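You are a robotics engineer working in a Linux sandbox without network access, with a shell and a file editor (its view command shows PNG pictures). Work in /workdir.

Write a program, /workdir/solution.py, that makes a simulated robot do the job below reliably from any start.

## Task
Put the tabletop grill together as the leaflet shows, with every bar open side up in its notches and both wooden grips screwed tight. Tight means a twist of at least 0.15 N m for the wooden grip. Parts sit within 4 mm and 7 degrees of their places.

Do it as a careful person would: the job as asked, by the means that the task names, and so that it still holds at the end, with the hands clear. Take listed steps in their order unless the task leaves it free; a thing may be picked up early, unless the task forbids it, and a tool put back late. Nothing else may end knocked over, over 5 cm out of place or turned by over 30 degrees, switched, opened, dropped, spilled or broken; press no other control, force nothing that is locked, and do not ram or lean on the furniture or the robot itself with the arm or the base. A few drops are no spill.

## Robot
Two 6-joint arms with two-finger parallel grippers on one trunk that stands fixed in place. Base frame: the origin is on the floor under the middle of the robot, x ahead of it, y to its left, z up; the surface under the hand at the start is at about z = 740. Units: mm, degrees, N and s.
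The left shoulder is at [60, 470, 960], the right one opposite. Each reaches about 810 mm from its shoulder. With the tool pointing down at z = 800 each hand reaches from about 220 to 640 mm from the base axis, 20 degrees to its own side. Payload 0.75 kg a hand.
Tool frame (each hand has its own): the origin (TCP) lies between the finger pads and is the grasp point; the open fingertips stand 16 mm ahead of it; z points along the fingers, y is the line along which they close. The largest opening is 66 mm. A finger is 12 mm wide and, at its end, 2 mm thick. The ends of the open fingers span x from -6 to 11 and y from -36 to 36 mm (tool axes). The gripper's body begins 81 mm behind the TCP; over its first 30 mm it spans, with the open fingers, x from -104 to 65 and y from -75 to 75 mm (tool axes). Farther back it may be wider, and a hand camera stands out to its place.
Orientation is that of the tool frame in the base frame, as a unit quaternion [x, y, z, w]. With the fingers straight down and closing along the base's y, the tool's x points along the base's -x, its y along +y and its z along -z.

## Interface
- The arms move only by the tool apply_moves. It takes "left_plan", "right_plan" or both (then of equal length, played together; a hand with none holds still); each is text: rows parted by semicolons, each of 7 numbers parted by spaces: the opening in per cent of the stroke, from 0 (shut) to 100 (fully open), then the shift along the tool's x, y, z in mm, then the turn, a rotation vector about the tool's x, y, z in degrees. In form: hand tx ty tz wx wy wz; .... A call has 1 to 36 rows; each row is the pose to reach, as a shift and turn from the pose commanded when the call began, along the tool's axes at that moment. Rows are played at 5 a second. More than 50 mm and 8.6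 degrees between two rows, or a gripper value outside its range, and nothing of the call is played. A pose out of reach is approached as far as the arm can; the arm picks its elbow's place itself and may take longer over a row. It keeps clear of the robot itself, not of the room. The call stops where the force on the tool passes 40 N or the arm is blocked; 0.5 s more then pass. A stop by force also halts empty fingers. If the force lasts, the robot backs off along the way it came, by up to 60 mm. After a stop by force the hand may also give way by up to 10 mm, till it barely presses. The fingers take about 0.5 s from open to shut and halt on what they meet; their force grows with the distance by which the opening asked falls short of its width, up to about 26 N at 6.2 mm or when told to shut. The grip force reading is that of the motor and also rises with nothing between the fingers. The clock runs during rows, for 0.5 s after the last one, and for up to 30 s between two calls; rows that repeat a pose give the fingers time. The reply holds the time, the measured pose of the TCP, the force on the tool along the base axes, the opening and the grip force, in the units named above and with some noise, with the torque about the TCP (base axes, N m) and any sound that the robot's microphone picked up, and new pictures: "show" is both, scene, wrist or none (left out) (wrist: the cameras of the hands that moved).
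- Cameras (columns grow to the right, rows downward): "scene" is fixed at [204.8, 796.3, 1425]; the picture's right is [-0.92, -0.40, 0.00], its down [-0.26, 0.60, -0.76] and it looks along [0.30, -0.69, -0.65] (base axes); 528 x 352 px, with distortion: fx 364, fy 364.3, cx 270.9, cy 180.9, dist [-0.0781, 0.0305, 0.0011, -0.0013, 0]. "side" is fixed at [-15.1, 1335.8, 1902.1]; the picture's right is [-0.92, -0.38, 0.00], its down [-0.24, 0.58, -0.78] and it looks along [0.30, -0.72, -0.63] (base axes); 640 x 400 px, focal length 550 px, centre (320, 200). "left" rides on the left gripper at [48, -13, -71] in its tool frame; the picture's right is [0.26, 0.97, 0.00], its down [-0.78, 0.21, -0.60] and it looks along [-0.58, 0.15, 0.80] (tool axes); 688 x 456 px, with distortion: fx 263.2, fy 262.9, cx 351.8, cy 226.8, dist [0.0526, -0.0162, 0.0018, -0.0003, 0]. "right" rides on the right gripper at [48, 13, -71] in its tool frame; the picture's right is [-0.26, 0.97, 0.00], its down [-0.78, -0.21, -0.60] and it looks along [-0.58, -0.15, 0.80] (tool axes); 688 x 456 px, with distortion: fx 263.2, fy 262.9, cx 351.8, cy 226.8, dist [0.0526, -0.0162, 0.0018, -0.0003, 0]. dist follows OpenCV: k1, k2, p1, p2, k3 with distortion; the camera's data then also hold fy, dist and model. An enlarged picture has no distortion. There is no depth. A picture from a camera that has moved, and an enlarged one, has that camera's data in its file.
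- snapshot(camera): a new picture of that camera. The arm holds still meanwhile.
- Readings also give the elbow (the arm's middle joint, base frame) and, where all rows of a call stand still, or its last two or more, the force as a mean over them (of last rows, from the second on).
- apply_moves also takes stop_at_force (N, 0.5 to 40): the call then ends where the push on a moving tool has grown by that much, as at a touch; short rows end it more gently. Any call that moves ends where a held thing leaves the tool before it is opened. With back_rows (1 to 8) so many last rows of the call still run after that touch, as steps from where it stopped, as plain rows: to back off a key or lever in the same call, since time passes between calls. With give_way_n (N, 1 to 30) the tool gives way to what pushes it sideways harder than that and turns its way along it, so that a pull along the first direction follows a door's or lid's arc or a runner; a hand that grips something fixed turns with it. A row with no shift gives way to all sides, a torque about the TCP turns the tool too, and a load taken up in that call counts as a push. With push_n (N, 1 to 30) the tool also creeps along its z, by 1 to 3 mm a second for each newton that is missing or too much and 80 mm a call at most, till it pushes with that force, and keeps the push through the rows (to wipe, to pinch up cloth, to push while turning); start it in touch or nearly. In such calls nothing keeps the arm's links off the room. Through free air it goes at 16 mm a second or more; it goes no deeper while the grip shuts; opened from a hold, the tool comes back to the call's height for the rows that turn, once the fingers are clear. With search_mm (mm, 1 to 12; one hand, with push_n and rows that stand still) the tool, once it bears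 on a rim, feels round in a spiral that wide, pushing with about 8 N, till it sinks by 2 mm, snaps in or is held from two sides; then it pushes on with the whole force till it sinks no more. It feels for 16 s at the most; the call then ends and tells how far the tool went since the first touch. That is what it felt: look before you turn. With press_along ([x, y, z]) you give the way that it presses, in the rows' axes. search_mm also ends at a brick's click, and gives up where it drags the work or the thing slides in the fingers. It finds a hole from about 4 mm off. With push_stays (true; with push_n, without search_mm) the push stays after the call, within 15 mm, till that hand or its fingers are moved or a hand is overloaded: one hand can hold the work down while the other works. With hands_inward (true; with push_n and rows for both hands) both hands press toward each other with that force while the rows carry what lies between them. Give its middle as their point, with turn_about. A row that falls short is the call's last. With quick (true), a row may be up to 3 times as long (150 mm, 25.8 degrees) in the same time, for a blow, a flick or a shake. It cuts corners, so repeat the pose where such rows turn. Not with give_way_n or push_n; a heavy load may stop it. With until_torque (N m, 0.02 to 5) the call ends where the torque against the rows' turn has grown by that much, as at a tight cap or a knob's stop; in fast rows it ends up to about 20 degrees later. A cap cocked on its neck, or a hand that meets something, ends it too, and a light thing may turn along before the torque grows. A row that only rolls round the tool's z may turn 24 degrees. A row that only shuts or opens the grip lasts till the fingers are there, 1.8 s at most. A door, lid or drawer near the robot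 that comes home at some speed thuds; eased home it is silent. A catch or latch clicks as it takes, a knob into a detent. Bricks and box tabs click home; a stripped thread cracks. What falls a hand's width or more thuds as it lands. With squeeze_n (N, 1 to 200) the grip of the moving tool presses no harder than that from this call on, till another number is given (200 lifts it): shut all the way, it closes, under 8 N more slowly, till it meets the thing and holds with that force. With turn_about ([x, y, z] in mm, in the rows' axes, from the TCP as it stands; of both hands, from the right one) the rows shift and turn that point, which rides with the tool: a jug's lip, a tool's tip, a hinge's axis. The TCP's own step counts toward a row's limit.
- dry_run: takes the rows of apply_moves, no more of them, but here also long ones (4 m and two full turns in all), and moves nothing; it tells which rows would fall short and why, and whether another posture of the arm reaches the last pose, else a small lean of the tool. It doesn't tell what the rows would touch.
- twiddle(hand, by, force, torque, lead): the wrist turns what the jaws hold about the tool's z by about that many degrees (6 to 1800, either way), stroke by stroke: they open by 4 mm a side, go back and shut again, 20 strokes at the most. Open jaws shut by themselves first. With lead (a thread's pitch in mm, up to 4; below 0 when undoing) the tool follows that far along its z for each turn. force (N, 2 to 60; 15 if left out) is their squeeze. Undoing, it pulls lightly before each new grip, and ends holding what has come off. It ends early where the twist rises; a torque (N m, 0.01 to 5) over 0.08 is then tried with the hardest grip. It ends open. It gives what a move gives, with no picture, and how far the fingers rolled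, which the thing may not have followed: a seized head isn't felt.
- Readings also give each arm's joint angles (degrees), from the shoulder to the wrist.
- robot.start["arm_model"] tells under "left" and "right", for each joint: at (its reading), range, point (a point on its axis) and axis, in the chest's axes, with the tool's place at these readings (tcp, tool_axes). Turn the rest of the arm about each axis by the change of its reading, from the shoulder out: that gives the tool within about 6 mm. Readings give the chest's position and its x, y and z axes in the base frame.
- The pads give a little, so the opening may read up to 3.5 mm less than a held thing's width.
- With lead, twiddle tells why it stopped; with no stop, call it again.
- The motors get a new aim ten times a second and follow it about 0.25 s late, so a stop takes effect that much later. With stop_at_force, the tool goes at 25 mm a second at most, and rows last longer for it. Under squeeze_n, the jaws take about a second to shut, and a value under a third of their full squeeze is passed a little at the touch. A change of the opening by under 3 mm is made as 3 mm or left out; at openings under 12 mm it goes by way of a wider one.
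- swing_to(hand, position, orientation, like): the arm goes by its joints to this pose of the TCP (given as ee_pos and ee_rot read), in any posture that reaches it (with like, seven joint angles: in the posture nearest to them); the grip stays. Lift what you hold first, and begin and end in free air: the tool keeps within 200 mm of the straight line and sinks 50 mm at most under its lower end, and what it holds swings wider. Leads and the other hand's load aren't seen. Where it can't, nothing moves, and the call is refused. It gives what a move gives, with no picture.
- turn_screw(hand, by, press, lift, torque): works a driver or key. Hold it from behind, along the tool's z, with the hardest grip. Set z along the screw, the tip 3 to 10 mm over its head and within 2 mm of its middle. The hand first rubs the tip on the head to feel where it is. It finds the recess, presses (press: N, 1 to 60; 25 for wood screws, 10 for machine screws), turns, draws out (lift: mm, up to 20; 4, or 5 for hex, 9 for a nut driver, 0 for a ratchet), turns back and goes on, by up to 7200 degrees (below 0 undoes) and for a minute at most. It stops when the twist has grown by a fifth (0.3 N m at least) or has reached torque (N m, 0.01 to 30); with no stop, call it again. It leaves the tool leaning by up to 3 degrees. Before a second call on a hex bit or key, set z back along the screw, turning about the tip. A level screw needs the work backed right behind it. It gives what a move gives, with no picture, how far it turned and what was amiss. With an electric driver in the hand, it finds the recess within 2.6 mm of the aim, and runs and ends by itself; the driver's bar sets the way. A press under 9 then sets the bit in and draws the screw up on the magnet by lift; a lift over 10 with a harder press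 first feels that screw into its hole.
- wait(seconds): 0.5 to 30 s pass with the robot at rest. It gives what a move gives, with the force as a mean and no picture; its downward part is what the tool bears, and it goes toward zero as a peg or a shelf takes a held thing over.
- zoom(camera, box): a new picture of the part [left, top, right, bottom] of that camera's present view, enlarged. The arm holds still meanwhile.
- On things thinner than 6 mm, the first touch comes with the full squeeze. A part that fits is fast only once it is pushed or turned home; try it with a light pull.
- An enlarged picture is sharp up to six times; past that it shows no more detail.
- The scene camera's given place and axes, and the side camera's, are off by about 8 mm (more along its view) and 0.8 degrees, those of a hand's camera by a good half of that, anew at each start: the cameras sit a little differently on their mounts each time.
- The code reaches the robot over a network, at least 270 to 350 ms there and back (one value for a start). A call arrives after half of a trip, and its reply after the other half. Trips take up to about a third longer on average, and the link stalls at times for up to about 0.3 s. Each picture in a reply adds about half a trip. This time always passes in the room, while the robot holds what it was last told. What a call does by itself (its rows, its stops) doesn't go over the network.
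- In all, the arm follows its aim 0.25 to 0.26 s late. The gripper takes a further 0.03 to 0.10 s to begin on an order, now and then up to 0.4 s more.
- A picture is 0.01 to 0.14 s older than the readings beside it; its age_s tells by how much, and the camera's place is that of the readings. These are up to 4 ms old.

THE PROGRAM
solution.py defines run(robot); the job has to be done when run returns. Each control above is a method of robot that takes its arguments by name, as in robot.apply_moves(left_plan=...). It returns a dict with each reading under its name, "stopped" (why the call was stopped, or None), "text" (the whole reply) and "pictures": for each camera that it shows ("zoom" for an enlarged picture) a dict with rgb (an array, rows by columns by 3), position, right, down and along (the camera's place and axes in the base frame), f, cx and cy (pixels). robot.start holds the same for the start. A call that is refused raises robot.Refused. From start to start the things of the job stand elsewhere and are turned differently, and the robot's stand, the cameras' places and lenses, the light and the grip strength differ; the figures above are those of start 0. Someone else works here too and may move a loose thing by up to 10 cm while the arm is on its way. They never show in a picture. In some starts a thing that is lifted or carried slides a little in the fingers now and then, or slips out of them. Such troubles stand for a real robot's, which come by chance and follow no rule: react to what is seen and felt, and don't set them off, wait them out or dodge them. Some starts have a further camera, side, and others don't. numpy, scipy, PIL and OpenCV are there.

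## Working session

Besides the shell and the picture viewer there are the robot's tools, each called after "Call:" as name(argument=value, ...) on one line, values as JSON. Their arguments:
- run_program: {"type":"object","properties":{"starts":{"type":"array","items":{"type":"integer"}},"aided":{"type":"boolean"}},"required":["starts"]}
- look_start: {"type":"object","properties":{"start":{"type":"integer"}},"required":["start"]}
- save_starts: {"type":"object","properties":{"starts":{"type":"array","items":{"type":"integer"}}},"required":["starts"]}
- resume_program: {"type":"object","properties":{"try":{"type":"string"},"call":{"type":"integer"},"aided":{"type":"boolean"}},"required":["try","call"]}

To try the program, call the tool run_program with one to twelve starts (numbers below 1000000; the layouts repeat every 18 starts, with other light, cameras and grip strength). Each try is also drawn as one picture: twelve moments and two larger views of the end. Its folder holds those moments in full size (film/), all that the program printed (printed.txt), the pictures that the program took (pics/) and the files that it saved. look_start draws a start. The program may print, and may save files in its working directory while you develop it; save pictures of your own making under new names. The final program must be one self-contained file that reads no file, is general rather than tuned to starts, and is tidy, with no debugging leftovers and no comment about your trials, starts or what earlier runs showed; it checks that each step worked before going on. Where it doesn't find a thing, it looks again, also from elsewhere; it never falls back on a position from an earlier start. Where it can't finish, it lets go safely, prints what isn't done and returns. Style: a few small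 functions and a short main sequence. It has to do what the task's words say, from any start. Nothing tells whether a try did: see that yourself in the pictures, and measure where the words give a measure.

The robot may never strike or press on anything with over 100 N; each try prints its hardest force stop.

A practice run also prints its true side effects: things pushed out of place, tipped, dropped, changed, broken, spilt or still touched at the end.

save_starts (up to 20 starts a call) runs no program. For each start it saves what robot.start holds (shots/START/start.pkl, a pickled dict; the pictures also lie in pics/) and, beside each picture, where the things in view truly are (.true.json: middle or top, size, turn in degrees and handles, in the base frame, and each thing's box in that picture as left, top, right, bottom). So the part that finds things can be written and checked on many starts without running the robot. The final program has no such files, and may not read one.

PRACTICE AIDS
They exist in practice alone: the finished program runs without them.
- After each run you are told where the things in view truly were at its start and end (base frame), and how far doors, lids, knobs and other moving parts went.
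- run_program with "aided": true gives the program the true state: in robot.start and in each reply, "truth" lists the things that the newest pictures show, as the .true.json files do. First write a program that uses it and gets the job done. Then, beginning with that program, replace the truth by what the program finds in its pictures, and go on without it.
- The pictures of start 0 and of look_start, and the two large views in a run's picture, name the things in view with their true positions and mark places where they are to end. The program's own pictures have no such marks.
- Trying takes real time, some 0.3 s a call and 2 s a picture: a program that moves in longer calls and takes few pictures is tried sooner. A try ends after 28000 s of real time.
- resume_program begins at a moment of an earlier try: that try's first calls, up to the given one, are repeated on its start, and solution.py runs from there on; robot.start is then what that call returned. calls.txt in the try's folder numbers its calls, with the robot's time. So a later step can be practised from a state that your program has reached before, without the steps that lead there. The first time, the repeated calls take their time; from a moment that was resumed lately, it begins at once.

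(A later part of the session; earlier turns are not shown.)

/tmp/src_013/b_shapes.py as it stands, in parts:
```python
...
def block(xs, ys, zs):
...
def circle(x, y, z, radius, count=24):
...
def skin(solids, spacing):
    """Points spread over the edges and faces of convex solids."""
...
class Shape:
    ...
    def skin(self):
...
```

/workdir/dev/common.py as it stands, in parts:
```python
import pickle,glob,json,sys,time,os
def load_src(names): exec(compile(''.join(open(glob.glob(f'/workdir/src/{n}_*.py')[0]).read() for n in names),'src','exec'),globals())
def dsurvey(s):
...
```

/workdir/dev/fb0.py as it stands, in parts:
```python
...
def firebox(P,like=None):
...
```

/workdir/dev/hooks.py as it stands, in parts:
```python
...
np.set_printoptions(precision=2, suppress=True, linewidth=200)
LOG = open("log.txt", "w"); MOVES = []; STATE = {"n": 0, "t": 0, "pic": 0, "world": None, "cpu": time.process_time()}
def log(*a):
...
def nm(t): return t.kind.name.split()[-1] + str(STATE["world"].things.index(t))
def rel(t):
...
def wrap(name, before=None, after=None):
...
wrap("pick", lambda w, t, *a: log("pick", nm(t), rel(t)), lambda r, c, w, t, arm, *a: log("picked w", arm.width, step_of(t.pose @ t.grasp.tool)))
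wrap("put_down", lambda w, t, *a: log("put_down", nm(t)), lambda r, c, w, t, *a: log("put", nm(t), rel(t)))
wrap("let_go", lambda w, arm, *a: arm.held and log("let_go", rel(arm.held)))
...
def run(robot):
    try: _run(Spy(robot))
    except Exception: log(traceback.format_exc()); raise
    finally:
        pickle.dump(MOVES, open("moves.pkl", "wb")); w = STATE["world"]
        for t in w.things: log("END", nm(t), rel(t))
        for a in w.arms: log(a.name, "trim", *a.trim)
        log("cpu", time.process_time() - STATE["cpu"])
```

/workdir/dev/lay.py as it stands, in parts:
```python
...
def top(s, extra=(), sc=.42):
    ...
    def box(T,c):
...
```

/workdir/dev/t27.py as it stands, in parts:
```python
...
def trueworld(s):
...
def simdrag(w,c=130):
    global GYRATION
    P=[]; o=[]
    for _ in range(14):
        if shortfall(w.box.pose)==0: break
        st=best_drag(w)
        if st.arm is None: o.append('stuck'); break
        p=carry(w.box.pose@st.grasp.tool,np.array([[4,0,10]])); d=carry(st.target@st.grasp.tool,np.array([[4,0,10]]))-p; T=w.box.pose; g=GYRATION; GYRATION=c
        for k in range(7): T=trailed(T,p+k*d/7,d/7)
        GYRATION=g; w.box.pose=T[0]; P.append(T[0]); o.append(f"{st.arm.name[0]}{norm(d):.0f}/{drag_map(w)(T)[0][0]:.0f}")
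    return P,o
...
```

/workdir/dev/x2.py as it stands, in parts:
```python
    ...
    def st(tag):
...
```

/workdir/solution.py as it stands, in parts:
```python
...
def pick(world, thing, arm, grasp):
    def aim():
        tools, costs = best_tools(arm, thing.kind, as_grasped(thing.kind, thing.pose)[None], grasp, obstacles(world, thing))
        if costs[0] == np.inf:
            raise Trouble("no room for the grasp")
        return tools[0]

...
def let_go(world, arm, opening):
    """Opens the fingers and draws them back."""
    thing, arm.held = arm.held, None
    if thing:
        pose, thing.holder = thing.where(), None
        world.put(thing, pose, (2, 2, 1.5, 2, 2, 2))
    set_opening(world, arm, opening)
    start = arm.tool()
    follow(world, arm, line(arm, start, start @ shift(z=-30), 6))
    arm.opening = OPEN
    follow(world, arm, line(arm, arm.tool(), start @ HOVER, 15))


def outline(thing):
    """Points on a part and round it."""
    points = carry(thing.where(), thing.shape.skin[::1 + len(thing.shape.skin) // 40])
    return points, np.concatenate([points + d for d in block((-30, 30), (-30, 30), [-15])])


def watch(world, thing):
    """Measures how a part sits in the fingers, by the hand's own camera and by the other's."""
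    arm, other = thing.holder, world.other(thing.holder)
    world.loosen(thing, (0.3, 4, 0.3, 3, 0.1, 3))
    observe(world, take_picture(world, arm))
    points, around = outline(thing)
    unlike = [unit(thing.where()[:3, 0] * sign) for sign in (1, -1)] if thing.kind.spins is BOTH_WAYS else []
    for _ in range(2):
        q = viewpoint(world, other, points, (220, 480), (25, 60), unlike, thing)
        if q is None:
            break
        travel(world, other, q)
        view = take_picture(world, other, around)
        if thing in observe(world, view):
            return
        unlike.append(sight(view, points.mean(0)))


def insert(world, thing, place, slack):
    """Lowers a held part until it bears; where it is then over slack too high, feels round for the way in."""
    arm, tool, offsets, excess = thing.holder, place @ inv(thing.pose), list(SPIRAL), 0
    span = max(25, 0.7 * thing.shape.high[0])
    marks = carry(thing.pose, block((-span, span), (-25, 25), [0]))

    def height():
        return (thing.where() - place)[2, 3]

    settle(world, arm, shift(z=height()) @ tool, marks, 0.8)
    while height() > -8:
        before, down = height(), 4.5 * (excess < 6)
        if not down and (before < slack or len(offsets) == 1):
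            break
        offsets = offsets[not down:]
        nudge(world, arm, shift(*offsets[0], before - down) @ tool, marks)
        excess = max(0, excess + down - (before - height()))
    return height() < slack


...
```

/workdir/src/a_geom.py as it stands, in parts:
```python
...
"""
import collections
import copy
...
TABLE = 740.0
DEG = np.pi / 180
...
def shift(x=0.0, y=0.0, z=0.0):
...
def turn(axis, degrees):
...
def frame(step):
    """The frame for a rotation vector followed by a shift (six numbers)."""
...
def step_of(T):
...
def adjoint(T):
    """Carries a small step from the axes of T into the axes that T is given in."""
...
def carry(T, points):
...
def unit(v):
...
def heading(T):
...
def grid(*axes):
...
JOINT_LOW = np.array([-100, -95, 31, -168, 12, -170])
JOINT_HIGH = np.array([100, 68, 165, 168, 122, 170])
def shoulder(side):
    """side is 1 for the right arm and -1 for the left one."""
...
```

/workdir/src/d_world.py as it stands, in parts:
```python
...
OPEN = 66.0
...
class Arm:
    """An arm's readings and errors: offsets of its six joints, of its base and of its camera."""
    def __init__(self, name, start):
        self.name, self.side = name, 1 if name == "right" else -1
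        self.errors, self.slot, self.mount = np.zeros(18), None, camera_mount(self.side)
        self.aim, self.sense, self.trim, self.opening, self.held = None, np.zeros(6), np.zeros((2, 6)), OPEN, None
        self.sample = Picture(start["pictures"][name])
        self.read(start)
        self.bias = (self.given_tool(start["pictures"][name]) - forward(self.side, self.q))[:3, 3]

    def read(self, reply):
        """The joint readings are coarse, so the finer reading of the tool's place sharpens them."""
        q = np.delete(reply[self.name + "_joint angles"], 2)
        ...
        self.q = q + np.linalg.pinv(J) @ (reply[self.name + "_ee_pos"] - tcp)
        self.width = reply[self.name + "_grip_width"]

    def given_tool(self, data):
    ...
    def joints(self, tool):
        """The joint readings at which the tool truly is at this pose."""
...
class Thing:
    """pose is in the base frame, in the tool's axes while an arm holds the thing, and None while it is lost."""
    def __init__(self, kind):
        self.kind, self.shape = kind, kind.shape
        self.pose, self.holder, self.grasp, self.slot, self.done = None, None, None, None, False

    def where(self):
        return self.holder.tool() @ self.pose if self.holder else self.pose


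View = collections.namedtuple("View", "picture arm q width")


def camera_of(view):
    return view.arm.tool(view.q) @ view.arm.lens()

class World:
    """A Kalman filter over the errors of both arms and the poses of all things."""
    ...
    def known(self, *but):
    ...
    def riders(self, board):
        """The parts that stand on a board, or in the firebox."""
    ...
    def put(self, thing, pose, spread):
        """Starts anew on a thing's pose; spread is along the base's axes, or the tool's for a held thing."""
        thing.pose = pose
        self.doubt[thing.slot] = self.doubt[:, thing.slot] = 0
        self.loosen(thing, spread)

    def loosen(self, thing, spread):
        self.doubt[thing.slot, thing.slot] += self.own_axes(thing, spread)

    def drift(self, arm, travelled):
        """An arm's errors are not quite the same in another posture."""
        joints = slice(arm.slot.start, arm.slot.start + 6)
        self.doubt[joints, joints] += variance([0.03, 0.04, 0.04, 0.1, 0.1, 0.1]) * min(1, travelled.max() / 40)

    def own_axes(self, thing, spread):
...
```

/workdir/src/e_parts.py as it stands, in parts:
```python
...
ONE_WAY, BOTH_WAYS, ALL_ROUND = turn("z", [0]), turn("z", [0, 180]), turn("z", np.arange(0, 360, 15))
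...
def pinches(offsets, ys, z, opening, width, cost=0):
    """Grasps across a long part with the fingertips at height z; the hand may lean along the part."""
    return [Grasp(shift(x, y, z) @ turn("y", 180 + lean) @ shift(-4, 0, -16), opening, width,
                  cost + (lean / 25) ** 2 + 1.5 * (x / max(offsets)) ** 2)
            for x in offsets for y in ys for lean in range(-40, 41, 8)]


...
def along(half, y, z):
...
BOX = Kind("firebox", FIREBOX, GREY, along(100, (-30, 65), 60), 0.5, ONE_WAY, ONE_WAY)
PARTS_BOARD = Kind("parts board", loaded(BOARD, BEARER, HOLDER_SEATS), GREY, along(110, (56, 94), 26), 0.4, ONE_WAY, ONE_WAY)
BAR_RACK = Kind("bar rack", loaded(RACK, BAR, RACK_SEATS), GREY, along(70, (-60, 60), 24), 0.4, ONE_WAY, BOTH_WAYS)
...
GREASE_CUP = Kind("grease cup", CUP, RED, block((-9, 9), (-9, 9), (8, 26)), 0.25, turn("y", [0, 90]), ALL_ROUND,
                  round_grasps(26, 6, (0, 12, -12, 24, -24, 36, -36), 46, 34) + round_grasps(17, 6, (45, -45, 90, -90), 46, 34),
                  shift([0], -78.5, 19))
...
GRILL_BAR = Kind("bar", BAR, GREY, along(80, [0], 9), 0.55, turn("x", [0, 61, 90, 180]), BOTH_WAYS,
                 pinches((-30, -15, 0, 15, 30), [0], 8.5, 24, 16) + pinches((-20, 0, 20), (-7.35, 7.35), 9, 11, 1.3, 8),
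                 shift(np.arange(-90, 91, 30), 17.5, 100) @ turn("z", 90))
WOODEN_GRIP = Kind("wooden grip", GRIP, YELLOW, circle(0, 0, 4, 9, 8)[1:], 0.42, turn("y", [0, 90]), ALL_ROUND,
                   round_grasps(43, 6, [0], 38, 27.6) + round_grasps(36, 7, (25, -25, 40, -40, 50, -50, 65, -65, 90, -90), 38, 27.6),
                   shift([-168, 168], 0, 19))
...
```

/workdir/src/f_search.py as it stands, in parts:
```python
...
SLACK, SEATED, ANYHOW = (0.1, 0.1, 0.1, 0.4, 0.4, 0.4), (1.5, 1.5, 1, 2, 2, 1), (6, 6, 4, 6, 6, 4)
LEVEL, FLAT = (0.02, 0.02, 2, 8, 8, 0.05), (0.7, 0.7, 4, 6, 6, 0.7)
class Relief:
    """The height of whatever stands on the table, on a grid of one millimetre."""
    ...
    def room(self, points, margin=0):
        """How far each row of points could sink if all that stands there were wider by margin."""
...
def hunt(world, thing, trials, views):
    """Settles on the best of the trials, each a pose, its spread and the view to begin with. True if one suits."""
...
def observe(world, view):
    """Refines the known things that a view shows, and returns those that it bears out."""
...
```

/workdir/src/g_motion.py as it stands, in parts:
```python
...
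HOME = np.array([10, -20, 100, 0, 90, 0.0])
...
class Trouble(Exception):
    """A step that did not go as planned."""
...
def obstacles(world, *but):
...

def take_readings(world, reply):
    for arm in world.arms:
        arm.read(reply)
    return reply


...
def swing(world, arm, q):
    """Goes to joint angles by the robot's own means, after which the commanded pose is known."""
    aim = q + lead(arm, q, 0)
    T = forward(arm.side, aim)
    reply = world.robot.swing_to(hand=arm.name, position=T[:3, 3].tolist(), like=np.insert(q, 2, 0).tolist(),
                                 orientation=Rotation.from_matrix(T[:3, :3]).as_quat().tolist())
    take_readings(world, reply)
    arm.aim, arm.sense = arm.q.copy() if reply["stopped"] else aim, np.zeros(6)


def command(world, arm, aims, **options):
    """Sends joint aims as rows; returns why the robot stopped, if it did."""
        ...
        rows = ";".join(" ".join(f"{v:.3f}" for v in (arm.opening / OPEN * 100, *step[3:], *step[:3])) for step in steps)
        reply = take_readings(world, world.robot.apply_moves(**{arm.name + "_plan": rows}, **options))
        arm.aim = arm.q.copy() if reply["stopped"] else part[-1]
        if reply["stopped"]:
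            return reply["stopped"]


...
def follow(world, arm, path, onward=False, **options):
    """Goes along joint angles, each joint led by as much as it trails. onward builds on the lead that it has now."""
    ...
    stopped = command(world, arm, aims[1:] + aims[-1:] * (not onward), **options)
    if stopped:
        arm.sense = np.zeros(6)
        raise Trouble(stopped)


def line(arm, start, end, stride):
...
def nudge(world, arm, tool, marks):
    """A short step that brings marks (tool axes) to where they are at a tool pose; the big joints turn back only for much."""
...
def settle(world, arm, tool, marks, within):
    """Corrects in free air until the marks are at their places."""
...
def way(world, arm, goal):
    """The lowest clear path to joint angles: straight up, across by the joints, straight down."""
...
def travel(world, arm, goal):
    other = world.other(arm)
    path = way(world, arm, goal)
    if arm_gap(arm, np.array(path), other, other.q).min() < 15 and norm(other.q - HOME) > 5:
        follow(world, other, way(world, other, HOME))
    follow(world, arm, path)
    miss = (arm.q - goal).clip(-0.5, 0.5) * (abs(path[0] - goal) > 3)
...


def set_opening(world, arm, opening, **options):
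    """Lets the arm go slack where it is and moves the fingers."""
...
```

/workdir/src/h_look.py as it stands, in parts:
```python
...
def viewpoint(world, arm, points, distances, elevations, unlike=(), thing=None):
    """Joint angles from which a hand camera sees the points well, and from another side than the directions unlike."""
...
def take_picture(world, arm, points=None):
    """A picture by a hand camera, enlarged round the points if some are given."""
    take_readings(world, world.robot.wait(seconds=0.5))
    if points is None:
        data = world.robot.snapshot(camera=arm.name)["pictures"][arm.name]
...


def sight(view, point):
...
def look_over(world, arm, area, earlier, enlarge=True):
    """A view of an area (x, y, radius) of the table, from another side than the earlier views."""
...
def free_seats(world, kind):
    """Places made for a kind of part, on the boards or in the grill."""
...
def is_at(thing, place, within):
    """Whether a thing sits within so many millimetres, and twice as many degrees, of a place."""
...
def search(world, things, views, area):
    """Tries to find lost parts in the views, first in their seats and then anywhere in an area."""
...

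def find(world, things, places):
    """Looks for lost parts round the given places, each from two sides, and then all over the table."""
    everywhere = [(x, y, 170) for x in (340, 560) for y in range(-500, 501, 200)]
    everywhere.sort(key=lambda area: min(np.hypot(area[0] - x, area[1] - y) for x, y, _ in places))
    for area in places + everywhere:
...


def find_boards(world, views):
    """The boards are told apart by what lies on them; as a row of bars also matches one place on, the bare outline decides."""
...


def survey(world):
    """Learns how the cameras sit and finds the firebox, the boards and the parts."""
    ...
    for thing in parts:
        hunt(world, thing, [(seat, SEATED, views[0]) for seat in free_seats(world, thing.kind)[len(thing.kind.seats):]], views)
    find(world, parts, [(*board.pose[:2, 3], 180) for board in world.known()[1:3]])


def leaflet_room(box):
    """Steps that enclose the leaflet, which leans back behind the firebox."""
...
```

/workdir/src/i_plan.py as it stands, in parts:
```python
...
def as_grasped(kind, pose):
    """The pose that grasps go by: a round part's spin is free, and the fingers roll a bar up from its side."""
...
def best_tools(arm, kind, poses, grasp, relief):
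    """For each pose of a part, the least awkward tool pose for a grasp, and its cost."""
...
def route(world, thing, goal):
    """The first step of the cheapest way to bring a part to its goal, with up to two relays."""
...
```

View /workdir/pics/m.png

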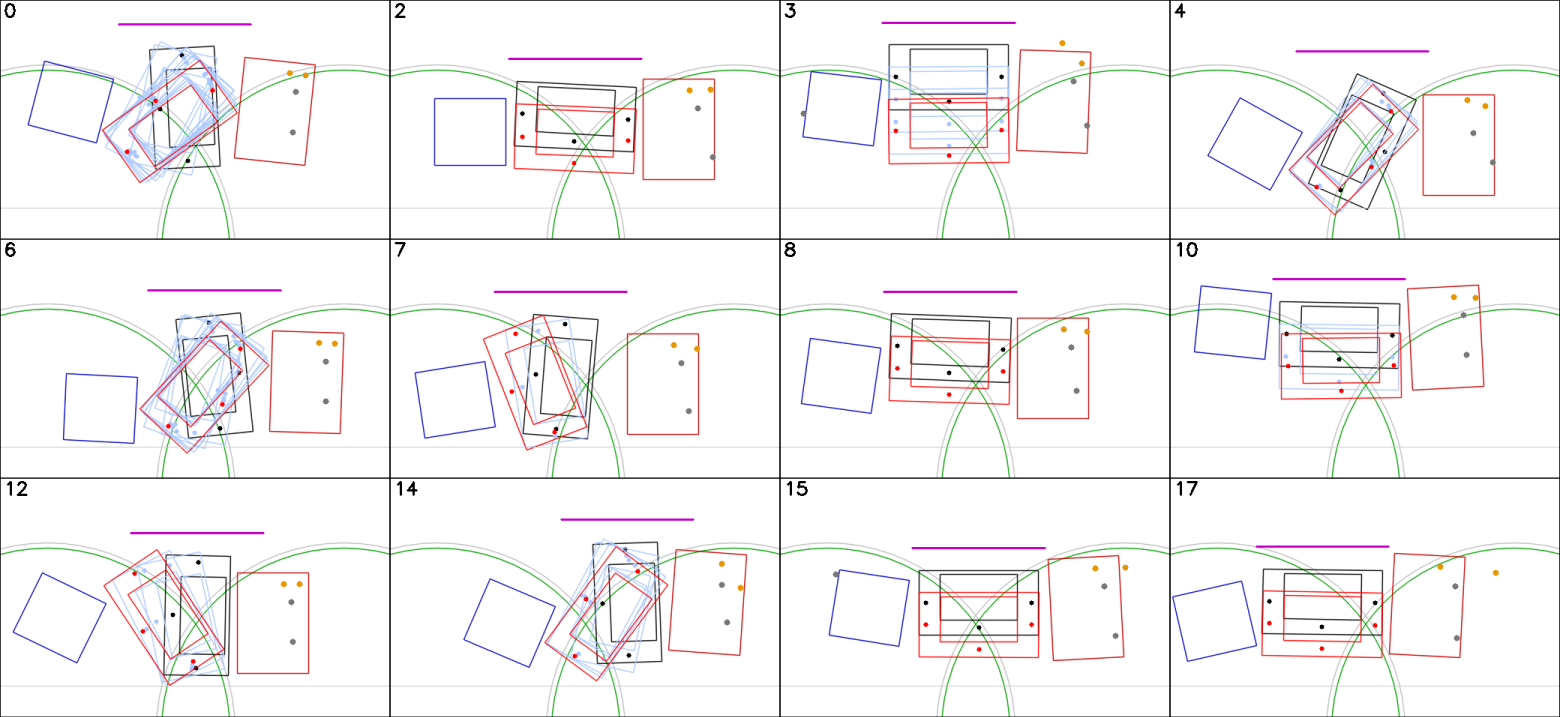

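```bash
cd /workdir; cat > src/k_drag.py <<'E'
# ---------------------------------------------------------------- drawing the firebox within reach

WALL_SPOTS = np.concatenate([shift(block((-75, 0, 75), (-70.5, 70.5), [0])[:, 0], block((-75, 0, 75), (-53, 88), [0])[:, 1], 83),
                             shift(*block((-120.5, 120.5), (-12.5, 47.5), [83]).T) @ turn("z", 90)])
FOOTPRINT = np.concatenate([block(np.linspace(-190, 190, 21), (-102.5, 102.5), [0]), block((-190, 190), np.arange(-82, 83, 20.5), [0])])
GYRATION = 130


def remoteness(points):
    return np.min([norm((points - shoulder(side))[..., :2], axis=-1) for side in (1, -1)], 0)


def shortfall(poses, spare=0):
    """How far the seats lie out of reach at each pose of the firebox. A stud needs an upright hand."""
    return sum(np.maximum(0, remoteness(carry(poses, kind.seats[:, :3, 3])).max(-1) + spare - reach) * weight
               for kind in LEAFLET_ORDER for reach, weight in [(570, 2) if kind is WOODEN_GRIP else (635, 0.5)])


def drag_map(world):
    """A function that tells of poses of the firebox how crowded it is there, and how far out of reach."""
    start = world.box.pose
    taken = obstacles(world, world.box, *world.riders(world.box)).maps[0] > TABLE
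    taken[:, :int(max(172, world.table[:, 0].min() - 110))] = True
    gaps = ndimage.distance_transform_edt(~taken) - ndimage.distance_transform_edt(taken)
    low, step = np.array([-100, start[0, 3] - 250, start[1, 3] - 200]), np.array([4, 10, 10])
    spots = shift(*grid(low[1] + 10 * np.arange(32), low[2] + 10 * np.arange(41)), TABLE).reshape(32, 41, 4, 4)
    maps = np.zeros((2, 51, 32, 41))
    for k in range(51):
        poses = spots @ turn("z", heading(start) + low[0] + 4 * k)
        cells = Relief.cells(carry(poses, FOOTPRINT))
        maps[:, k] = (np.maximum(0, 22 - gaps[cells[..., 1], cells[..., 0]].min(-1)) / 5) ** 2, shortfall(poses, 15)

    def look_up(poses):
        places = np.column_stack([heading(poses @ inv(start)), poses[:, :2, 3]])
        return [ndimage.map_coordinates(m, ((places - low) / step).T, order=1, cval=1e4) for m in maps]

    return look_up


def trailed(poses, points, pulls):
    """The poses of the firebox after a point of it is drawn by a short pull; it trails like a cart."""
    levers = points - poses[:, :3, 3]
    angles = np.cross(levers, pulls)[:, 2] / (GYRATION ** 2 + (levers[:, :2] ** 2).sum(1)) / DEG
    return shift(*(points + pulls).T) @ turn("z", angles) @ shift(*-points.T) @ poses


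def plan_drag(world):
    """A beam search over runs of straight pulls at the walls; returns the first pull's spot and end pose."""
    look_up, pulls = drag_map(world), circle(0, 0, 0, 12, 16)[1:]
    poses, costs, firsts = world.box.pose[None], np.zeros(1), None
    best = (3 * look_up(poses)[1][0], None, None)
    for _ in range(5):
        run, spot, pull = grid(np.arange(len(poses)), np.arange(len(WALL_SPOTS)), np.arange(len(pulls)))
        pose, cost, ends = poses[run], costs[run] + 25, []
        points = (pose @ WALL_SPOTS[spot])[:, :3, 3]
        for k in range(7):
            pose = trailed(pose, points + k * pulls[pull], pulls[pull])
            crowding, lacking = look_up(pose)
            cost = cost + 2 + crowding + np.maximum(0, remoteness(points + k * pulls[pull]) - 575) ** 2 / 50
            ends.append((pose, cost, cost + 3 * lacking + 2 * crowding, run, spot))
        pose, cost, total, run, spot = (np.concatenate(column) for column in zip(*ends[1:]))
        order = np.argsort(total)[:8000]
        cells = np.column_stack([heading(pose[order]) / 6, pose[order, :2, 3] / 22]).round()
        keep = order[np.sort(np.unique(cells, axis=0, return_index=True)[1])[:120]]
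        poses, costs = pose[keep], cost[keep]
        firsts = [firsts[run[k]] if firsts else (WALL_SPOTS[spot[k]], pose[k]) for k in keep]
        best = min(best, (total[keep[0]], *firsts[0]), key=lambda plan: plan[0])
    return best[1:]

E
python3 - <<'E'
p='/workdir/dev/t27.py'; s=open(p).read()
s=s.replace("""        st=best_drag(w)
        if st.arm is None: o.append('stuck'); break
        p=carry(w.box.pose@st.grasp.tool,np.array([[4,0,10]])); d=carry(st.target@st.grasp.tool,np.array([[4,0,10]]))-p; T=w.box.pose;""","""        spot,target=plan_drag(w)
        if spot is None: o.append('stuck'); break
        p=(w.box.pose@spot)[None,:3,3]; d=(target@spot)[None,:3,3]-p; T=w.box.pose[None];""").replace("{st.arm.name[0]}","{remoteness(p)[0]:.0f}:")
open(p,'w').write(s)
E
cd dev; (python3 t27.py 200 0 4 6 7 12 14 > /tmp/o200 &) ; time python3 t27.py 130 0 2 3 4 6 7 8 10 12 14 15 17; cat /tmp/o200
```

```text
0 420 -> 0 543:84/4 586:72/4 515:24/6 588:60/18 4
2 21 -> 0 576:60/0 1
3 343 -> 0 591:36/2 611:84/3 548:72/0 3
4 166 -> 0 450:48/0 575:84/21 2
6 230 -> 0 578:72/1 494:60/5 494:72/1 570:36/8 4
7 196 -> 0 500:48/0 518:84/4 2
8 61 -> 0 558:60/0 1
10 171 -> 0 588:84/0 1
12 272 -> 0 524:84/0 567:84/0 424:84/1 3
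14 196 -> 0 405:84/0 424:48/0 465:60/5 3
15 12 -> 0 579:60/0 1
17 53 -> 0 485:72/1 1
0 420 -> 2 543:84/2 598:84/21 548:60/1 557:72/61 stuck 4
4 166 -> 49 450:48/0 591:84/71 stuck 2
6 230 -> 0 578:72/0 524:72/0 483:84/0 588:84/27 497:36/0 582:48/34 5
7 196 -> 0 500:48/0 519:84/10 2
12 272 -> 0 524:84/0 576:84/0 423:84/0 591:72/14 4
14 196 -> 0 405:84/0 444:84/0 576:72/5 459:36/0 527:36/18 4
real	0m25.511s
user	0m24.666s
sys	0m0.663s
```

View /workdir/pics/m.png

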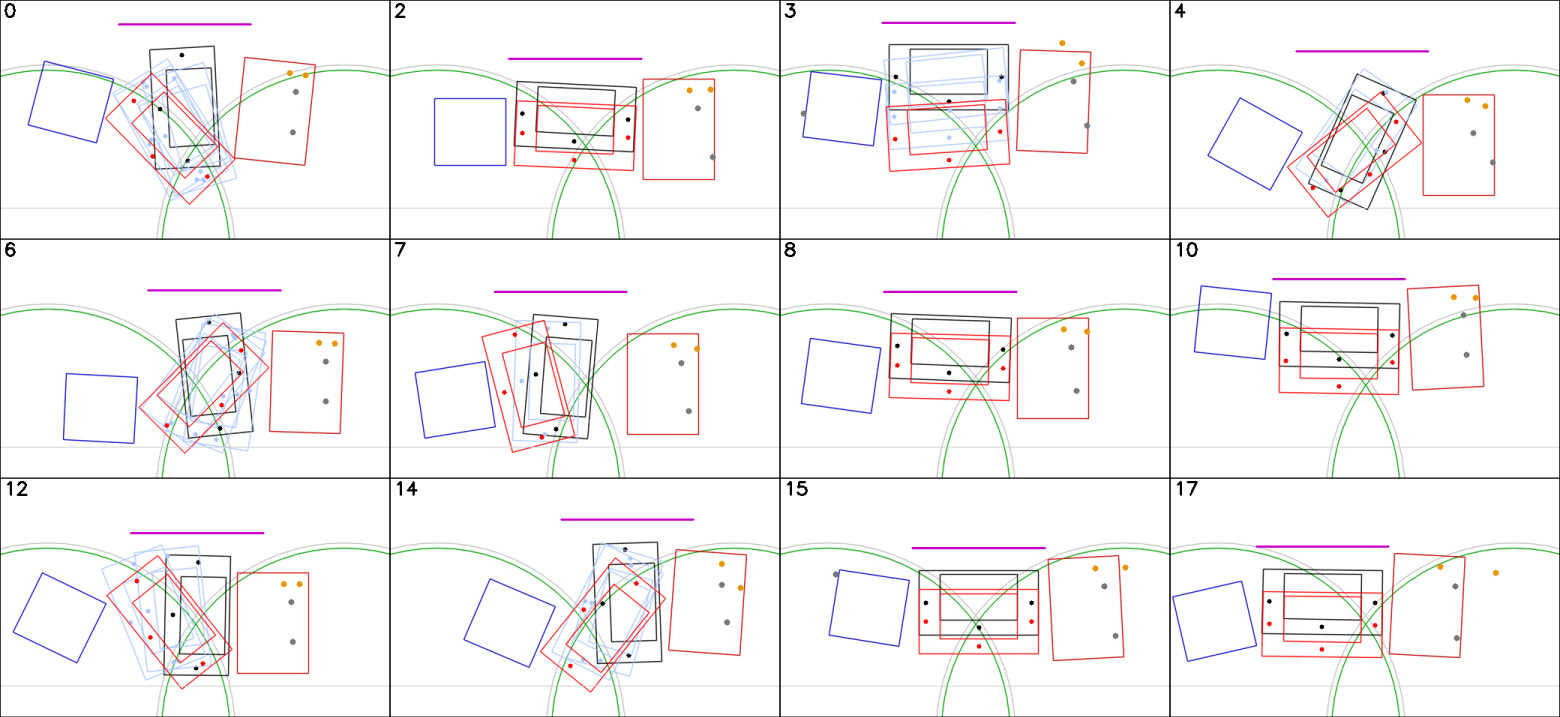

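```bash
cd /workdir; grep -h -E "inserted" runs/01[67]_*/log.txt | cut -c1-140; awk '/MARK hover/,/MARK in/' runs/017_start9/log.txt | cut -c1-150
```

```text
[  57   127] inserted True grip16 [ 0.21  0.32 -0.   -0.52  0.01  5.13]
[  53   128] inserted True grip16 [-0.05 -0.48 -0.04  0.35 -0.03  8.28]
[  58   131] inserted True grip16 [-0.26 -0.22  0.03 -0.21 -1.15  7.98]
[  62   130] inserted True grip16 [-0.18 -0.06 -0.23  1.08 -0.81  5.12]
[  55   126] inserted True grip16 [-0.31  0.04  0.06 -1.77  0.76  6.25]
[  57   132] inserted True grip16 [-0.25  0.2   0.04 -0.62 -0.9   6.59]
[  46   120] MARK hover
[  46   120] insert grip16 c=[ 413.2 -178.3  801.1] yaw=59.8 tilt=0.6 seat1 [ 0.32  0.53  0.06 -0.98  2.76 19.14]
[  47   122]     nudge right moved [ 2.86 -2.36 -0.33] err [ 0.36 -1.97 -0.33] max 2.1 elbow 90 F [-0.7, 1.6, 3.2]
[  48   123]     nudge right moved [0.11 2.82 1.18] err [0.34 1.42 0.84] max 1.5 elbow 90 F [-6.6, -5.4, -0.2]
[  49   124]     nudge right moved [ 1.52 -1.43  0.72] err [ 2.15 -0.44  1.56] max 2.3 elbow 90 F [-8.6, -7.6, -0.2]
[  50   125]     nudge right moved [-1.7   0.61 -0.7 ] err [0.31 0.15 0.87] max 0.4 elbow 90 F [3.6, 1.7, 2.3]
[  51   126]     nudge right moved [-2.14 -0.13 -3.73] err [-1.91  0.33  0.77] max 2.0 elbow 91 F [1.5, 0.8, 3.5]
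[  52   127]     nudge right moved [ 2.28  0.81 -1.65] err [0.77 1.58 2.85] max 1.8 elbow 91 F [1.6, 5.0, 11.5]
[  53   128]     nudge right moved [ 0.19  0.47 -0.02] err [1.17 2.03 4.49] max 2.5 elbow 91 F [-4.1, -1.6, 12.0]
[  54   129]     nudge right moved [0.48 0.14 0.19] err [0.66 0.66 0.18] max 1.2 elbow 90 F [-9.0, -5.4, 9.0]
[  55   130]     nudge right moved [-0.56 -1.88 -4.93] err [ 1.11 -1.83 -4.93] max 2.3 elbow 90 F [-6.1, -5.0, 2.4]
[  56   131]     nudge right moved [-0.4  -0.76 -3.1 ] err [ 0.92 -2.6   1.4 ] max 3.0 elbow 91 F [8.0, 3.4, 12.6]
[  57   132]     nudge right moved [ 0.12  0.17 -0.19] err [ 1.21 -2.28  4.31] max 2.6 elbow 91 F [1.5, -4.0, 18.2]
[  57   132] inserted True grip16 [-0.25  0.2   0.04 -0.62 -0.9   6.59]
[  57   132] MARK in c=[ 416.2 -179.8  788.6] yaw=59.7 tilt=0.3 seat1 [-0.25  0.2   0.04 -0.62 -0.9   6.59]
```

```bash
cd /workdir; python3 - <<'E'
def sub(p, *pairs):
    p='/workdir/src/'+p; s=open(p).read()
    for a,b in pairs:
        assert s.count(a)==1,(p,a,s.count(a)); s=s.replace(a,b)
    open(p,'w').write(s)
sub('e_parts.py',("1.5 * (x / max(offsets)) ** 2","1.5 * (x / max(1, *offsets)) ** 2"))
sub('d_world.py',
("        self.aim, self.sense, self.trim, self.opening, self.held = None, np.zeros(6), np.zeros((2, 6)), OPEN, None\n",
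 "        self.aim, self.sense, self.trim, self.opening, self.held = None, np.zeros(6), np.zeros((2, 6)), OPEN, None\n        self.adrift = False\n"),
("        self.pose, self.holder, self.grasp, self.slot, self.done = None, None, None, None, False\n",
 "        self.pose, self.holder, self.grasp, self.slot, self.tight = None, None, None, None, False\n        self.last = (450, 0)\n"),
("        return self.holder.tool() @ self.pose if self.holder else self.pose\n",
 '''        return self.holder.tool() @ self.pose if self.holder else self.pose

    def lose(self):
        self.last = tuple(self.where()[:2, 3])
        if self.holder:
            self.holder.held = None
        self.pose, self.holder = None, None
'''),
('''        self.doubt[thing.slot] = self.doubt[:, thing.slot] = 0
        self.loosen(thing, spread)

    def loosen(self, thing, spread):
        self.doubt[thing.slot, thing.slot] += self.own_axes(thing, spread)
''','''        self.doubt[thing.slot] = self.doubt[:, thing.slot] = 0
        self.doubt[thing.slot, thing.slot] = self.own_axes(thing, spread)

    def loosen(self, thing, spread):
        """Allows that a thing has moved, together with what stands on it."""
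        G = np.zeros((len(self.doubt), 6))
        for other in [thing] + self.riders(thing):
            G[other.slot] = adjoint(inv(other.pose) @ thing.pose)
        self.doubt += G @ self.own_axes(thing, spread) @ G.T
'''))
sub('g_motion.py',
('''def take_readings(world, reply):
    for arm in world.arms:
        arm.read(reply)
    return reply
''','''def order(world, control, **arguments):
    """Calls one of the robot's controls and takes the readings."""
    try:
        reply = getattr(world.robot, control)(**arguments)
    except world.robot.Refused as refusal:
        raise Trouble(refusal)
    for arm in world.arms:
        arm.read(reply)
    return reply


def note_stop(arm, reply):
    """After a stop the commanded pose is no longer known well."""
    if reply["stopped"]:
        arm.aim, arm.sense, arm.adrift = arm.q.copy(), np.zeros(6), True
        if arm.held and "left the tool" in reply["stopped"]:
            arm.held.lose()
    return reply["stopped"]
'''),
('''    reply = world.robot.swing_to(hand=arm.name, position=T[:3, 3].tolist(), like=np.insert(q, 2, 0).tolist(),
                                 orientation=Rotation.from_matrix(T[:3, :3]).as_quat().tolist())
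    take_readings(world, reply)
    arm.aim, arm.sense = arm.q.copy() if reply["stopped"] else aim, np.zeros(6)
''','''    reply = order(world, "swing_to", hand=arm.name, position=T[:3, 3].tolist(), like=np.insert(q, 2, 0).tolist(),
                  orientation=Rotation.from_matrix(T[:3, :3]).as_quat().tolist())
    arm.aim, arm.sense, arm.adrift = aim, np.zeros(6), False
    note_stop(arm, reply)
'''),
('''        reply = take_readings(world, world.robot.apply_moves(**{arm.name + "_plan": rows}, **options))
        arm.aim = arm.q.copy() if reply["stopped"] else part[-1]
        if reply["stopped"]:
            return reply["stopped"]
''','''        reply = order(world, "apply_moves", **{arm.name + "_plan": rows}, **options)
        arm.aim = part[-1]
        if note_stop(arm, reply):
            return reply["stopped"]
'''),
('''    if stopped:
        arm.sense = np.zeros(6)
        raise Trouble(stopped)
''','''    if stopped:
        raise Trouble(stopped)
'''),
("        self.width = reply" if 0 else '''    other = world.other(arm)
    path = way(world, arm, goal)
''','''    if arm.adrift:
        follow(world, arm, line(arm, arm.tool(), shift(z=15) @ arm.tool(), 8))
        swing(world, arm, arm.q.clip(JOINT_LOW + 2, JOINT_HIGH - 2))
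    other = world.other(arm)
    path = way(world, arm, goal)
'''),
("        follow(world, other, way(world, other, HOME))\n","        travel(world, other, HOME)\n"),
("and norm(other.q - HOME) > 5:","and norm(other.q - HOME) > 5 and goal is not HOME:"))
sub('d_world.py',('''        self.width = reply[self.name + "_grip_width"]\n''','''        self.width, self.torque = reply[self.name + "_grip_width"], reply[self.name + "_torque"]\n'''))
sub('h_look.py',("    take_readings(world, world.robot.wait(seconds=0.5))\n",'    order(world, "wait", seconds=0.5)\n'),
('''def find(world, things, places):
    """Looks for lost parts round the given places, each from two sides, and then all over the table."""
''','''def find(world, things):
    """Looks for lost things round where they were last, each place from two sides, and then all over the table."""
    places = [(*place, 170) for place in dict.fromkeys(thing.last for thing in things if thing.pose is None)]
'''),
("for x, y, _ in places))","for x, y, _ in places or everywhere))"),
('''        hunt(world, thing, [(seat, SEATED, views[0]) for seat in free_seats(world, thing.kind)[len(thing.kind.seats):]], views)
    find(world, parts, [(*board.pose[:2, 3], 180) for board in world.known()[1:3]])
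''','''        hunt(world, thing, [(seat, SEATED, views[0]) for seat in free_seats(world, thing.kind)[len(thing.kind.seats):]], views)
        board = world.rack if thing.kind is GRILL_BAR else world.board
        thing.last = thing.last if board.pose is None else tuple(board.pose[:2, 3])
    find(world, parts)
'''),
('''def find_boards(world, views):''','''def relocate(world, thing, guesses, views):
    """Finds a thing anew: at one of the guesses (pose, spread), in the views, or by looking round. What is on it goes along."""
    riders = [(part, inv(thing.pose) @ part.pose) for part in world.riders(thing)]
    for lost in [thing] + [part for part, _ in riders]:
        lost.lose()
    for view in views:
        observe(world, view)
    if not hunt(world, thing, [(*guess, views[-1]) for guess in guesses], views):
        search(world, [thing], views, (*thing.last, 150))
        find(world, [thing])
    if thing.pose is None:
        raise Trouble(f"the {thing.kind.name} is not to be seen")
    for part, pose in riders:
        world.put(part, thing.pose @ pose, SEATED)


def find_boards(world, views):'''))
E
cat > src/j_skills.py <<'E'
# ---------------------------------------------------------------- picking and placing

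HOVER = shift(z=-75)
FINGERTIPS = block((-25, 25), (-15, 15), [16])
SPIRAL = np.concatenate([circle(0, 0, 0, radius, count)[1:, :2] for radius, count in ((0, 1), (1.5, 6), (3, 9))])


def recheck(world, thing, view):
    """Makes sure of a thing in a view. Where it has moved much, it is found again and the plan is void."""
    before = thing.pose
    if thing not in observe(world, view):
        relocate(world, thing, [(before, ANYHOW if thing.kind.grasps else LEVEL)], [view])
        if not is_at(thing, before, 6):
            raise Trouble(f"the {thing.kind.name} has moved")


def grasp_depth(thing, tool):
    """How far the fingertips reach down past the thing's top."""
    own = carry(inv(tool) @ thing.pose, thing.shape.skin)
    return 16 - own[norm(own[:, :2], axis=1) < 25, 2].min()


def close_on(world, thing, arm, grasp):
    """Looks at a thing from just above, goes down round it and shuts the fingers; returns the tool's goal."""
    def aim():
        tools, costs = best_tools(arm, thing.kind, as_grasped(thing.kind, thing.pose)[None], grasp, obstacles(world, thing))
        if costs[0] == np.inf:
            raise Trouble("no room for the grasp")
        return tools[0]

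    arm.opening = OPEN
    world.loosen(thing, (0.3, 0.3, 1, 1.5, 1.5, 0.3) if thing.kind.grasps else SLACK)
    for _ in range(4):
        travel(world, arm, arm.joints(aim() @ HOVER))
        recheck(world, thing, take_picture(world, arm))
        tool = aim()
        gap = step_of(inv(arm.tool()) @ tool @ HOVER)
        if norm(gap[:3]) < 8 and norm(gap[3:]) < 15:
            break
    arm.opening, depth = grasp.opening, grasp_depth(thing, tool) + 4
    follow(world, arm, line(arm, arm.tool(), tool @ shift(z=-depth), 12))
    settle(world, arm, tool @ shift(z=-depth), FINGERTIPS, 1.2)
    for left in (0.6 * depth, 0.25 * depth, 0):
        nudge(world, arm, tool @ shift(z=-left), FINGERTIPS)
    settle(world, arm, tool, FINGERTIPS, 1.2)
    shut(world, arm, thing, grasp)
    return tool


def shut(world, arm, thing, grasp):
    set_opening(world, arm, 0, squeeze_n=15 if thing.kind is GREASE_CUP else 200)
    if not -4 < arm.width - grasp.width < 2.5 or arm.width < 0.3 * grasp.width:
        missed = arm.width
        let_go(world, arm, grasp.opening)
        world.loosen(thing, ANYHOW if thing.kind.grasps else LEVEL)
        raise Trouble(f"the fingers shut to {missed} mm on the {thing.kind.name}")


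def pick(world, thing, arm, grasp):
    tool = close_on(world, thing, arm, grasp)
    centred = frame(step_of(inv(arm.tool()) @ tool) * (0, 1, 0, 1, 0, 1)) @ inv(grasp.tool)
    thing.holder, thing.grasp, thing.tight, arm.held = arm, grasp, False, thing
    world.put(thing, centred, (0.7, 1, 0.7, 1, 0.4, 1))


def release(world, arm, opening):
    thing, arm.held = arm.held, None
    if thing:
        pose, thing.holder = thing.where(), None
        world.put(thing, pose, (2, 2, 1.5, 2, 2, 2))
    set_opening(world, arm, opening)


def let_go(world, arm, opening):
    """Opens the fingers and draws them back."""
    release(world, arm, opening)
    start = arm.tool()
    follow(world, arm, line(arm, start, start @ shift(z=-30), 6))
    arm.opening = OPEN
    follow(world, arm, line(arm, arm.tool(), start @ HOVER, 15))


def outline(thing):
    """Points on a part and round it."""
    points = carry(thing.where(), thing.shape.skin[::1 + len(thing.shape.skin) // 40])
    return points, np.concatenate([points + d for d in block((-30, 30), (-30, 30), [-15])])


def watch(world, thing):
    """Measures how a part sits in the fingers, by the hand's own camera and by the other's."""
    arm, other = thing.holder, world.other(thing.holder)
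    world.loosen(thing, (0.3, 4, 0.3, 3, 0.1, 3))
    observe(world, take_picture(world, arm))
    points, around = outline(thing)
    unlike = [unit(thing.where()[:3, 0] * sign) for sign in (1, -1)] if thing.kind.spins is BOTH_WAYS else []
    for _ in range(2):
        q = viewpoint(world, other, points, (220, 480), (25, 60), unlike, thing)
        if q is None:
            break
        travel(world, other, q)
        view = take_picture(world, other, around)
        if thing in observe(world, view):
            return
        unlike.append(sight(view, points.mean(0)))


def insert(world, thing, place, slack):
    """Lowers a held part until it bears; where it is then over slack too high, feels round for the way in."""
    arm, tool, offsets, excess = thing.holder, place @ inv(thing.pose), list(SPIRAL), 0
    span = max(25, 0.7 * thing.shape.high[0])
    marks = carry(thing.pose, block((-span, span), (-25, 25), [0]))

    def height():
        return (thing.where() - place)[2, 3]

    settle(world, arm, shift(z=height()) @ tool, marks, 0.8)
    while height() > -8:
        before, down = height(), 4.5 * (excess < 6)
        if not down and (before < slack or len(offsets) == 1):
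            break
        offsets = offsets[not down:]
        nudge(world, arm, shift(*offsets[0], before - down) @ tool, marks)
        excess = max(0, excess + down - (before - height()))
    return height() < slack


def lower(world, thing, target, slack):
    """Carries a held part to a target, checks on it there and lets it down. True if it went all the way."""
    arm, kind, relief = thing.holder, thing.kind, obstacles(world)
    tools, _ = best_tools(arm, kind, target[None], thing.grasp._replace(tool=inv(thing.pose)), relief)
    place = inv(world.box.pose) @ tools[0] @ thing.pose
    travel(world, arm, arm.joints(shift(z=8 - relief.room(carry(target, kind.shape.skin), 5)) @ tools[0]))
    watch(world, thing)
    return insert(world, thing, world.box.pose @ place, slack)


def leave(world, thing, arm, target):
    """Lets go of a part and sees where it has come to rest."""
    let_go(world, arm, thing.grasp.opening)
    views = [take_picture(world, arm), take_picture(world, world.other(arm), outline(thing)[1])]
    relocate(world, thing, [(target, SEATED), (thing.pose, ANYHOW)], views)


def roll(world, arm, angle, rate, **options):
    """Turns the last joint alone; clockwise seen from above is positive."""
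    end = np.r_[arm.aim[:5], angle * arm.side]
    return command(world, arm, np.linspace(arm.aim, end, int(abs(end - arm.aim)[5] / rate) + 2)[1:], **options)


def resists(world, arm):
    """Whether what the fingers hold stays so tight under further turning that they slip on it."""
    torques = []
    for _ in range(4):
        roll(world, arm, arm.aim[5] * arm.side + 4, 5)
        torques.append(arm.torque[2])
    return np.mean(torques[1:]) > 0.18


def screw_tight(world, thing, arm, seat):
    """Turns a grip that stands on its stud, stroke by stroke, until it is tight."""
    for _ in range(10):
        thing.tight = bool(roll(world, arm, 148, 15, until_torque=0.12)) and resists(world, arm)
        if thing.tight:
            return
        release(world, arm, 34)
        roll(world, arm, -160, 22)
        upright = seat @ shift(z=55) @ turn("y", 180)
        settle(world, arm, upright @ turn("z", heading(inv(upright) @ arm.tool())), FINGERTIPS, 1.8)
        shut(world, arm, thing, thing.grasp)


E
cat >> src/k_drag.py <<'E'

def drag(world, spot, target):
    """Pinches the firebox's wall at a spot and draws it toward a pose."""
    box, relief = world.box, obstacles(world, world.box)
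    grasps = [grasp._replace(tool=spot @ spin @ grasp.tool) for grasp in pinches([0], [0], 0, 18, 3) for spin in BOTH_WAYS]
    arm, grasp = min(itertools.product(world.arms, grasps), key=lambda way: way[1].cost + best_tools(
        way[0], BOX, np.array([box.pose, target]), way[1], relief)[1].clip(0, (np.inf, 30)).sum())
    close_on(world, box, arm, grasp)
    try:
        follow(world, arm, line(arm, arm.tool(), target @ grasp.tool, 6))
        settle(world, arm, target @ grasp.tool, FINGERTIPS, 5)
    finally:
        tip = shift(*(arm.tool() @ shift(4, 0, 16))[:2, 3])
        guesses = [tip @ turn("z", angle) @ shift(*-(target @ spot)[:2, 3]) @ target for angle in (0, -5, 5, -10, 10)]
        let_go(world, arm, grasp.opening)
        relocate(world, box, [(guess, LEVEL) for guess in guesses], look_over(world, arm, (*target[:2, 3], 170), [], enlarge=False))


def draw_near(world):
    """Slides the firebox over the table until the hands can reach all its seats."""
    for _ in range(10):
        spot, target = plan_drag(world) if shortfall(world.box.pose) else (None, None)
        if spot is None:
            return
        with attempt(world):
            drag(world, spot, target)


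E
cat > src/l_job.py <<'E'
# ---------------------------------------------------------------- the job

@contextlib.contextmanager
def attempt(world):
    """After a step that fails, empty hands are drawn back, so that another try can begin."""
    try:
        yield
    except Trouble as trouble:
        print("Trying again:", trouble)
        for arm in world.arms:
            if not arm.held and arm.opening < OPEN:
                with contextlib.suppress(Trouble):
                    let_go(world, arm, min(OPEN, max(arm.opening, arm.width + 8)))
        if world.box.pose is None:
            raise


def occupant(world, kind, seat, within=2.8):
    return next((thing for thing in world.known() if thing.kind is kind and is_at(thing, world.box.pose @ seat, within)), None)


def is_done(world, kind, seat):
    thing = occupant(world, kind, seat, 3.5 if kind is WOODEN_GRIP else 2.8)
    return bool(thing) and (thing.tight or kind is not WOODEN_GRIP)


def next_step(world, kind, seat):
    """The part to move next for a seat, and how. One in a hand or astray in the grill goes first."""
    placed = [occupant(world, kind, other) for other in kind.seats if is_done(world, kind, other)]
    loose = [thing for thing in world.things if thing.kind is kind and thing not in placed]
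    find(world, loose)
    loose = [thing for thing in loose if thing.pose is not None]
    urgent = [thing for thing in loose if thing.holder] or [thing for thing in loose if thing in world.riders(world.box)]
    for things in (urgent, loose):
        options = [(thing, route(world, thing, world.box.pose @ seat)) for thing in things]
        if any(step.cost < np.inf for _, step in options):
            return min(options, key=lambda option: option[1].cost)
    raise Trouble(f"no {kind.name} can be brought to its place")


def move_part(world, kind, seat):
    thing, step = next_step(world, kind, seat)
    if not thing.holder:
        pick(world, thing, step.arm, step.grasp)
        step = route(world, thing, world.box.pose @ seat)
    target = inv(world.box.pose) @ step.target
    on_stud = kind is WOODEN_GRIP and np.allclose(target, seat)
    if lower(world, thing, step.target, 9 if on_stud else 2 if np.allclose(target, seat) else 5) and on_stud:
        screw_tight(world, thing, step.arm, world.box.pose @ seat)
    leave(world, thing, step.arm, world.box.pose @ target)


def install(world, kind, seat):
    """Brings a part to a seat in the grill, as often as it takes for it to be seen sitting there."""
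    for _ in range(8):
        if is_done(world, kind, seat):
            return
        with attempt(world):
            move_part(world, kind, seat)
    if not is_done(world, kind, seat):
        raise Trouble(f"a {kind.name} could not be fitted")


E
cat > src/z_main.py <<'E'
def run(robot):
    arms = [Arm(name, robot.start) for name in ("left", "right")]
    kinds = [BOX, PARTS_BOARD, BAR_RACK] + [kind for kind in LEAFLET_ORDER for _ in kind.seats]
    world = World(robot, arms, [Thing(kind) for kind in kinds])
    try:
        survey(world)
        draw_near(world)
        for kind in LEAFLET_ORDER:
            for seat in kind.seats:
                install(world, kind, seat)
    except Trouble as trouble:
        print("Stopped:", trouble)
    for arm in arms:
        travel(world, arm, HOME)
E
sed -i 's/^import collections$/import collections\nimport contextlib/' src/a_geom.py
python3 - <<'E'
p='/workdir/dev/hooks.py'; s=open(p).read()
s=s.replace('''wrap("put_down", lambda w, t, *a: log("put_down", nm(t)), lambda r, c, w, t, *a: log("put", nm(t), rel(t)))''',
'''wrap("lower", lambda w, t, *a: log("lower", nm(t)))
wrap("leave", after=lambda r, c, w, t, *a: log("PUT", nm(t), rel(t)))
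wrap("relocate", after=lambda r, c, w, t, *a: log("relocated", nm(t), rel(t)))
wrap("find", lambda w, ts: [log("FIND", nm(t), t.last) for t in ts if t.pose is None])
wrap("drag", lambda w, spot, target: (log("DRAG", spot[:2, 3], w.box.pose[:2, 3], heading(w.box.pose).round(1), "to", target[:2, 3], heading(target).round(1)), w.box.pose)[1],
     lambda r, c, w, spot, target: (DRAGS.append((spot, c, target, w.box.pose)), log("DRAGGED", w.box.pose[:2, 3], heading(w.box.pose).round(1), "short", shortfall(w.box.pose))))
def rolled(r, c, w, arm, angle, *a, **k):
    seat = min(w.box.pose @ WOODEN_GRIP.seats, key=lambda s: norm((s - arm.tool())[:3, 3])); T = inv(seat) @ arm.tool()
    log("  roll", arm.name, f"{c:.0f}->{arm.q[5] * arm.side:.0f} tcp", T[:3, 3], "w", arm.width, "T", arm.torque[2], "F", STATE["last"][arm.name + "_ft_force"])
wrap("roll", lambda w, arm, *a, **k: arm.q[5] * arm.side, rolled)
wrap("screw_tight", after=lambda r, c, w, t, *a: log("SCREWED", t.tight))''').replace("MOVES = [];","MOVES = []; DRAGS = [];").replace('pickle.dump(MOVES, open("moves.pkl", "wb"));','pickle.dump(MOVES, open("moves.pkl", "wb")); pickle.dump(DRAGS, open("drags.pkl", "wb"));')
open(p,'w').write(s)
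E
dev/mk.sh dev/hooks.py
cat > dev/t28.py <<'E'
# offline: routes of all parts after the drag
exec(open('t27.py').read().split("if __name__=='__main__':\n    ims")[0])
for s in map(int,sys.argv[1:]):
    w=trueworld(s); t0=time.time(); simdrag(w); o=[]
    for kind in LEAFLET_ORDER:
        loose=[t for t in w.things if t.kind is kind]; c=[]
        for seat in kind.seats:
            goal=w.box.pose@seat; st,t=min(((route(w,t,goal),t) for t in loose),key=lambda p:p[0].cost); loose.remove(t)
            c.append(f"{st.cost:.0f}{st.arm.name[0]}"+('' if np.allclose(st.target,goal) else '*')); t.pose=goal
        o.append(kind.name.split()[-1]+' '+' '.join(c))
    print(s,' | '.join(o),round(time.time()-t0),flush=True)
E
cd dev; (python3 t28.py 0 2 4 6 8 10 12 14 16 > /tmp/oa 2>&1 &); python3 t28.py 1 3 5 7 9 11 13 15 17; sleep 20; cat /tmp/oa
```

```text
1729 solution.py
0 pan 4r | cup infl* | gutter 5r | bearer 5r 6r | bar 2l 2l 3l 3l 3l 3l 2l | grip 25r* 2r 17Traceback (most recent call last):
  File "/workdir/dev/t28.py", line 2, in <module>
    exec(open('t27.py').read().split("if __name__=='__main__':\n    ims")[0])
    ~~~~^^^^^^^^^^^^^^^^^^^^^^^^^^^^^^^^^^^^^^^^^^^^^^^^^^^^^^^^^^^^^^^^^^^^^
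  File "<string>", line 2, in <module>
  File "<string>", line 1, in <module>
  File "<string>", line 2, in <module>
  File "<string>", line 26, in <module>
FileNotFoundError: [Errno 2] No such file or directory: '/workdir/pics/m.png'
```

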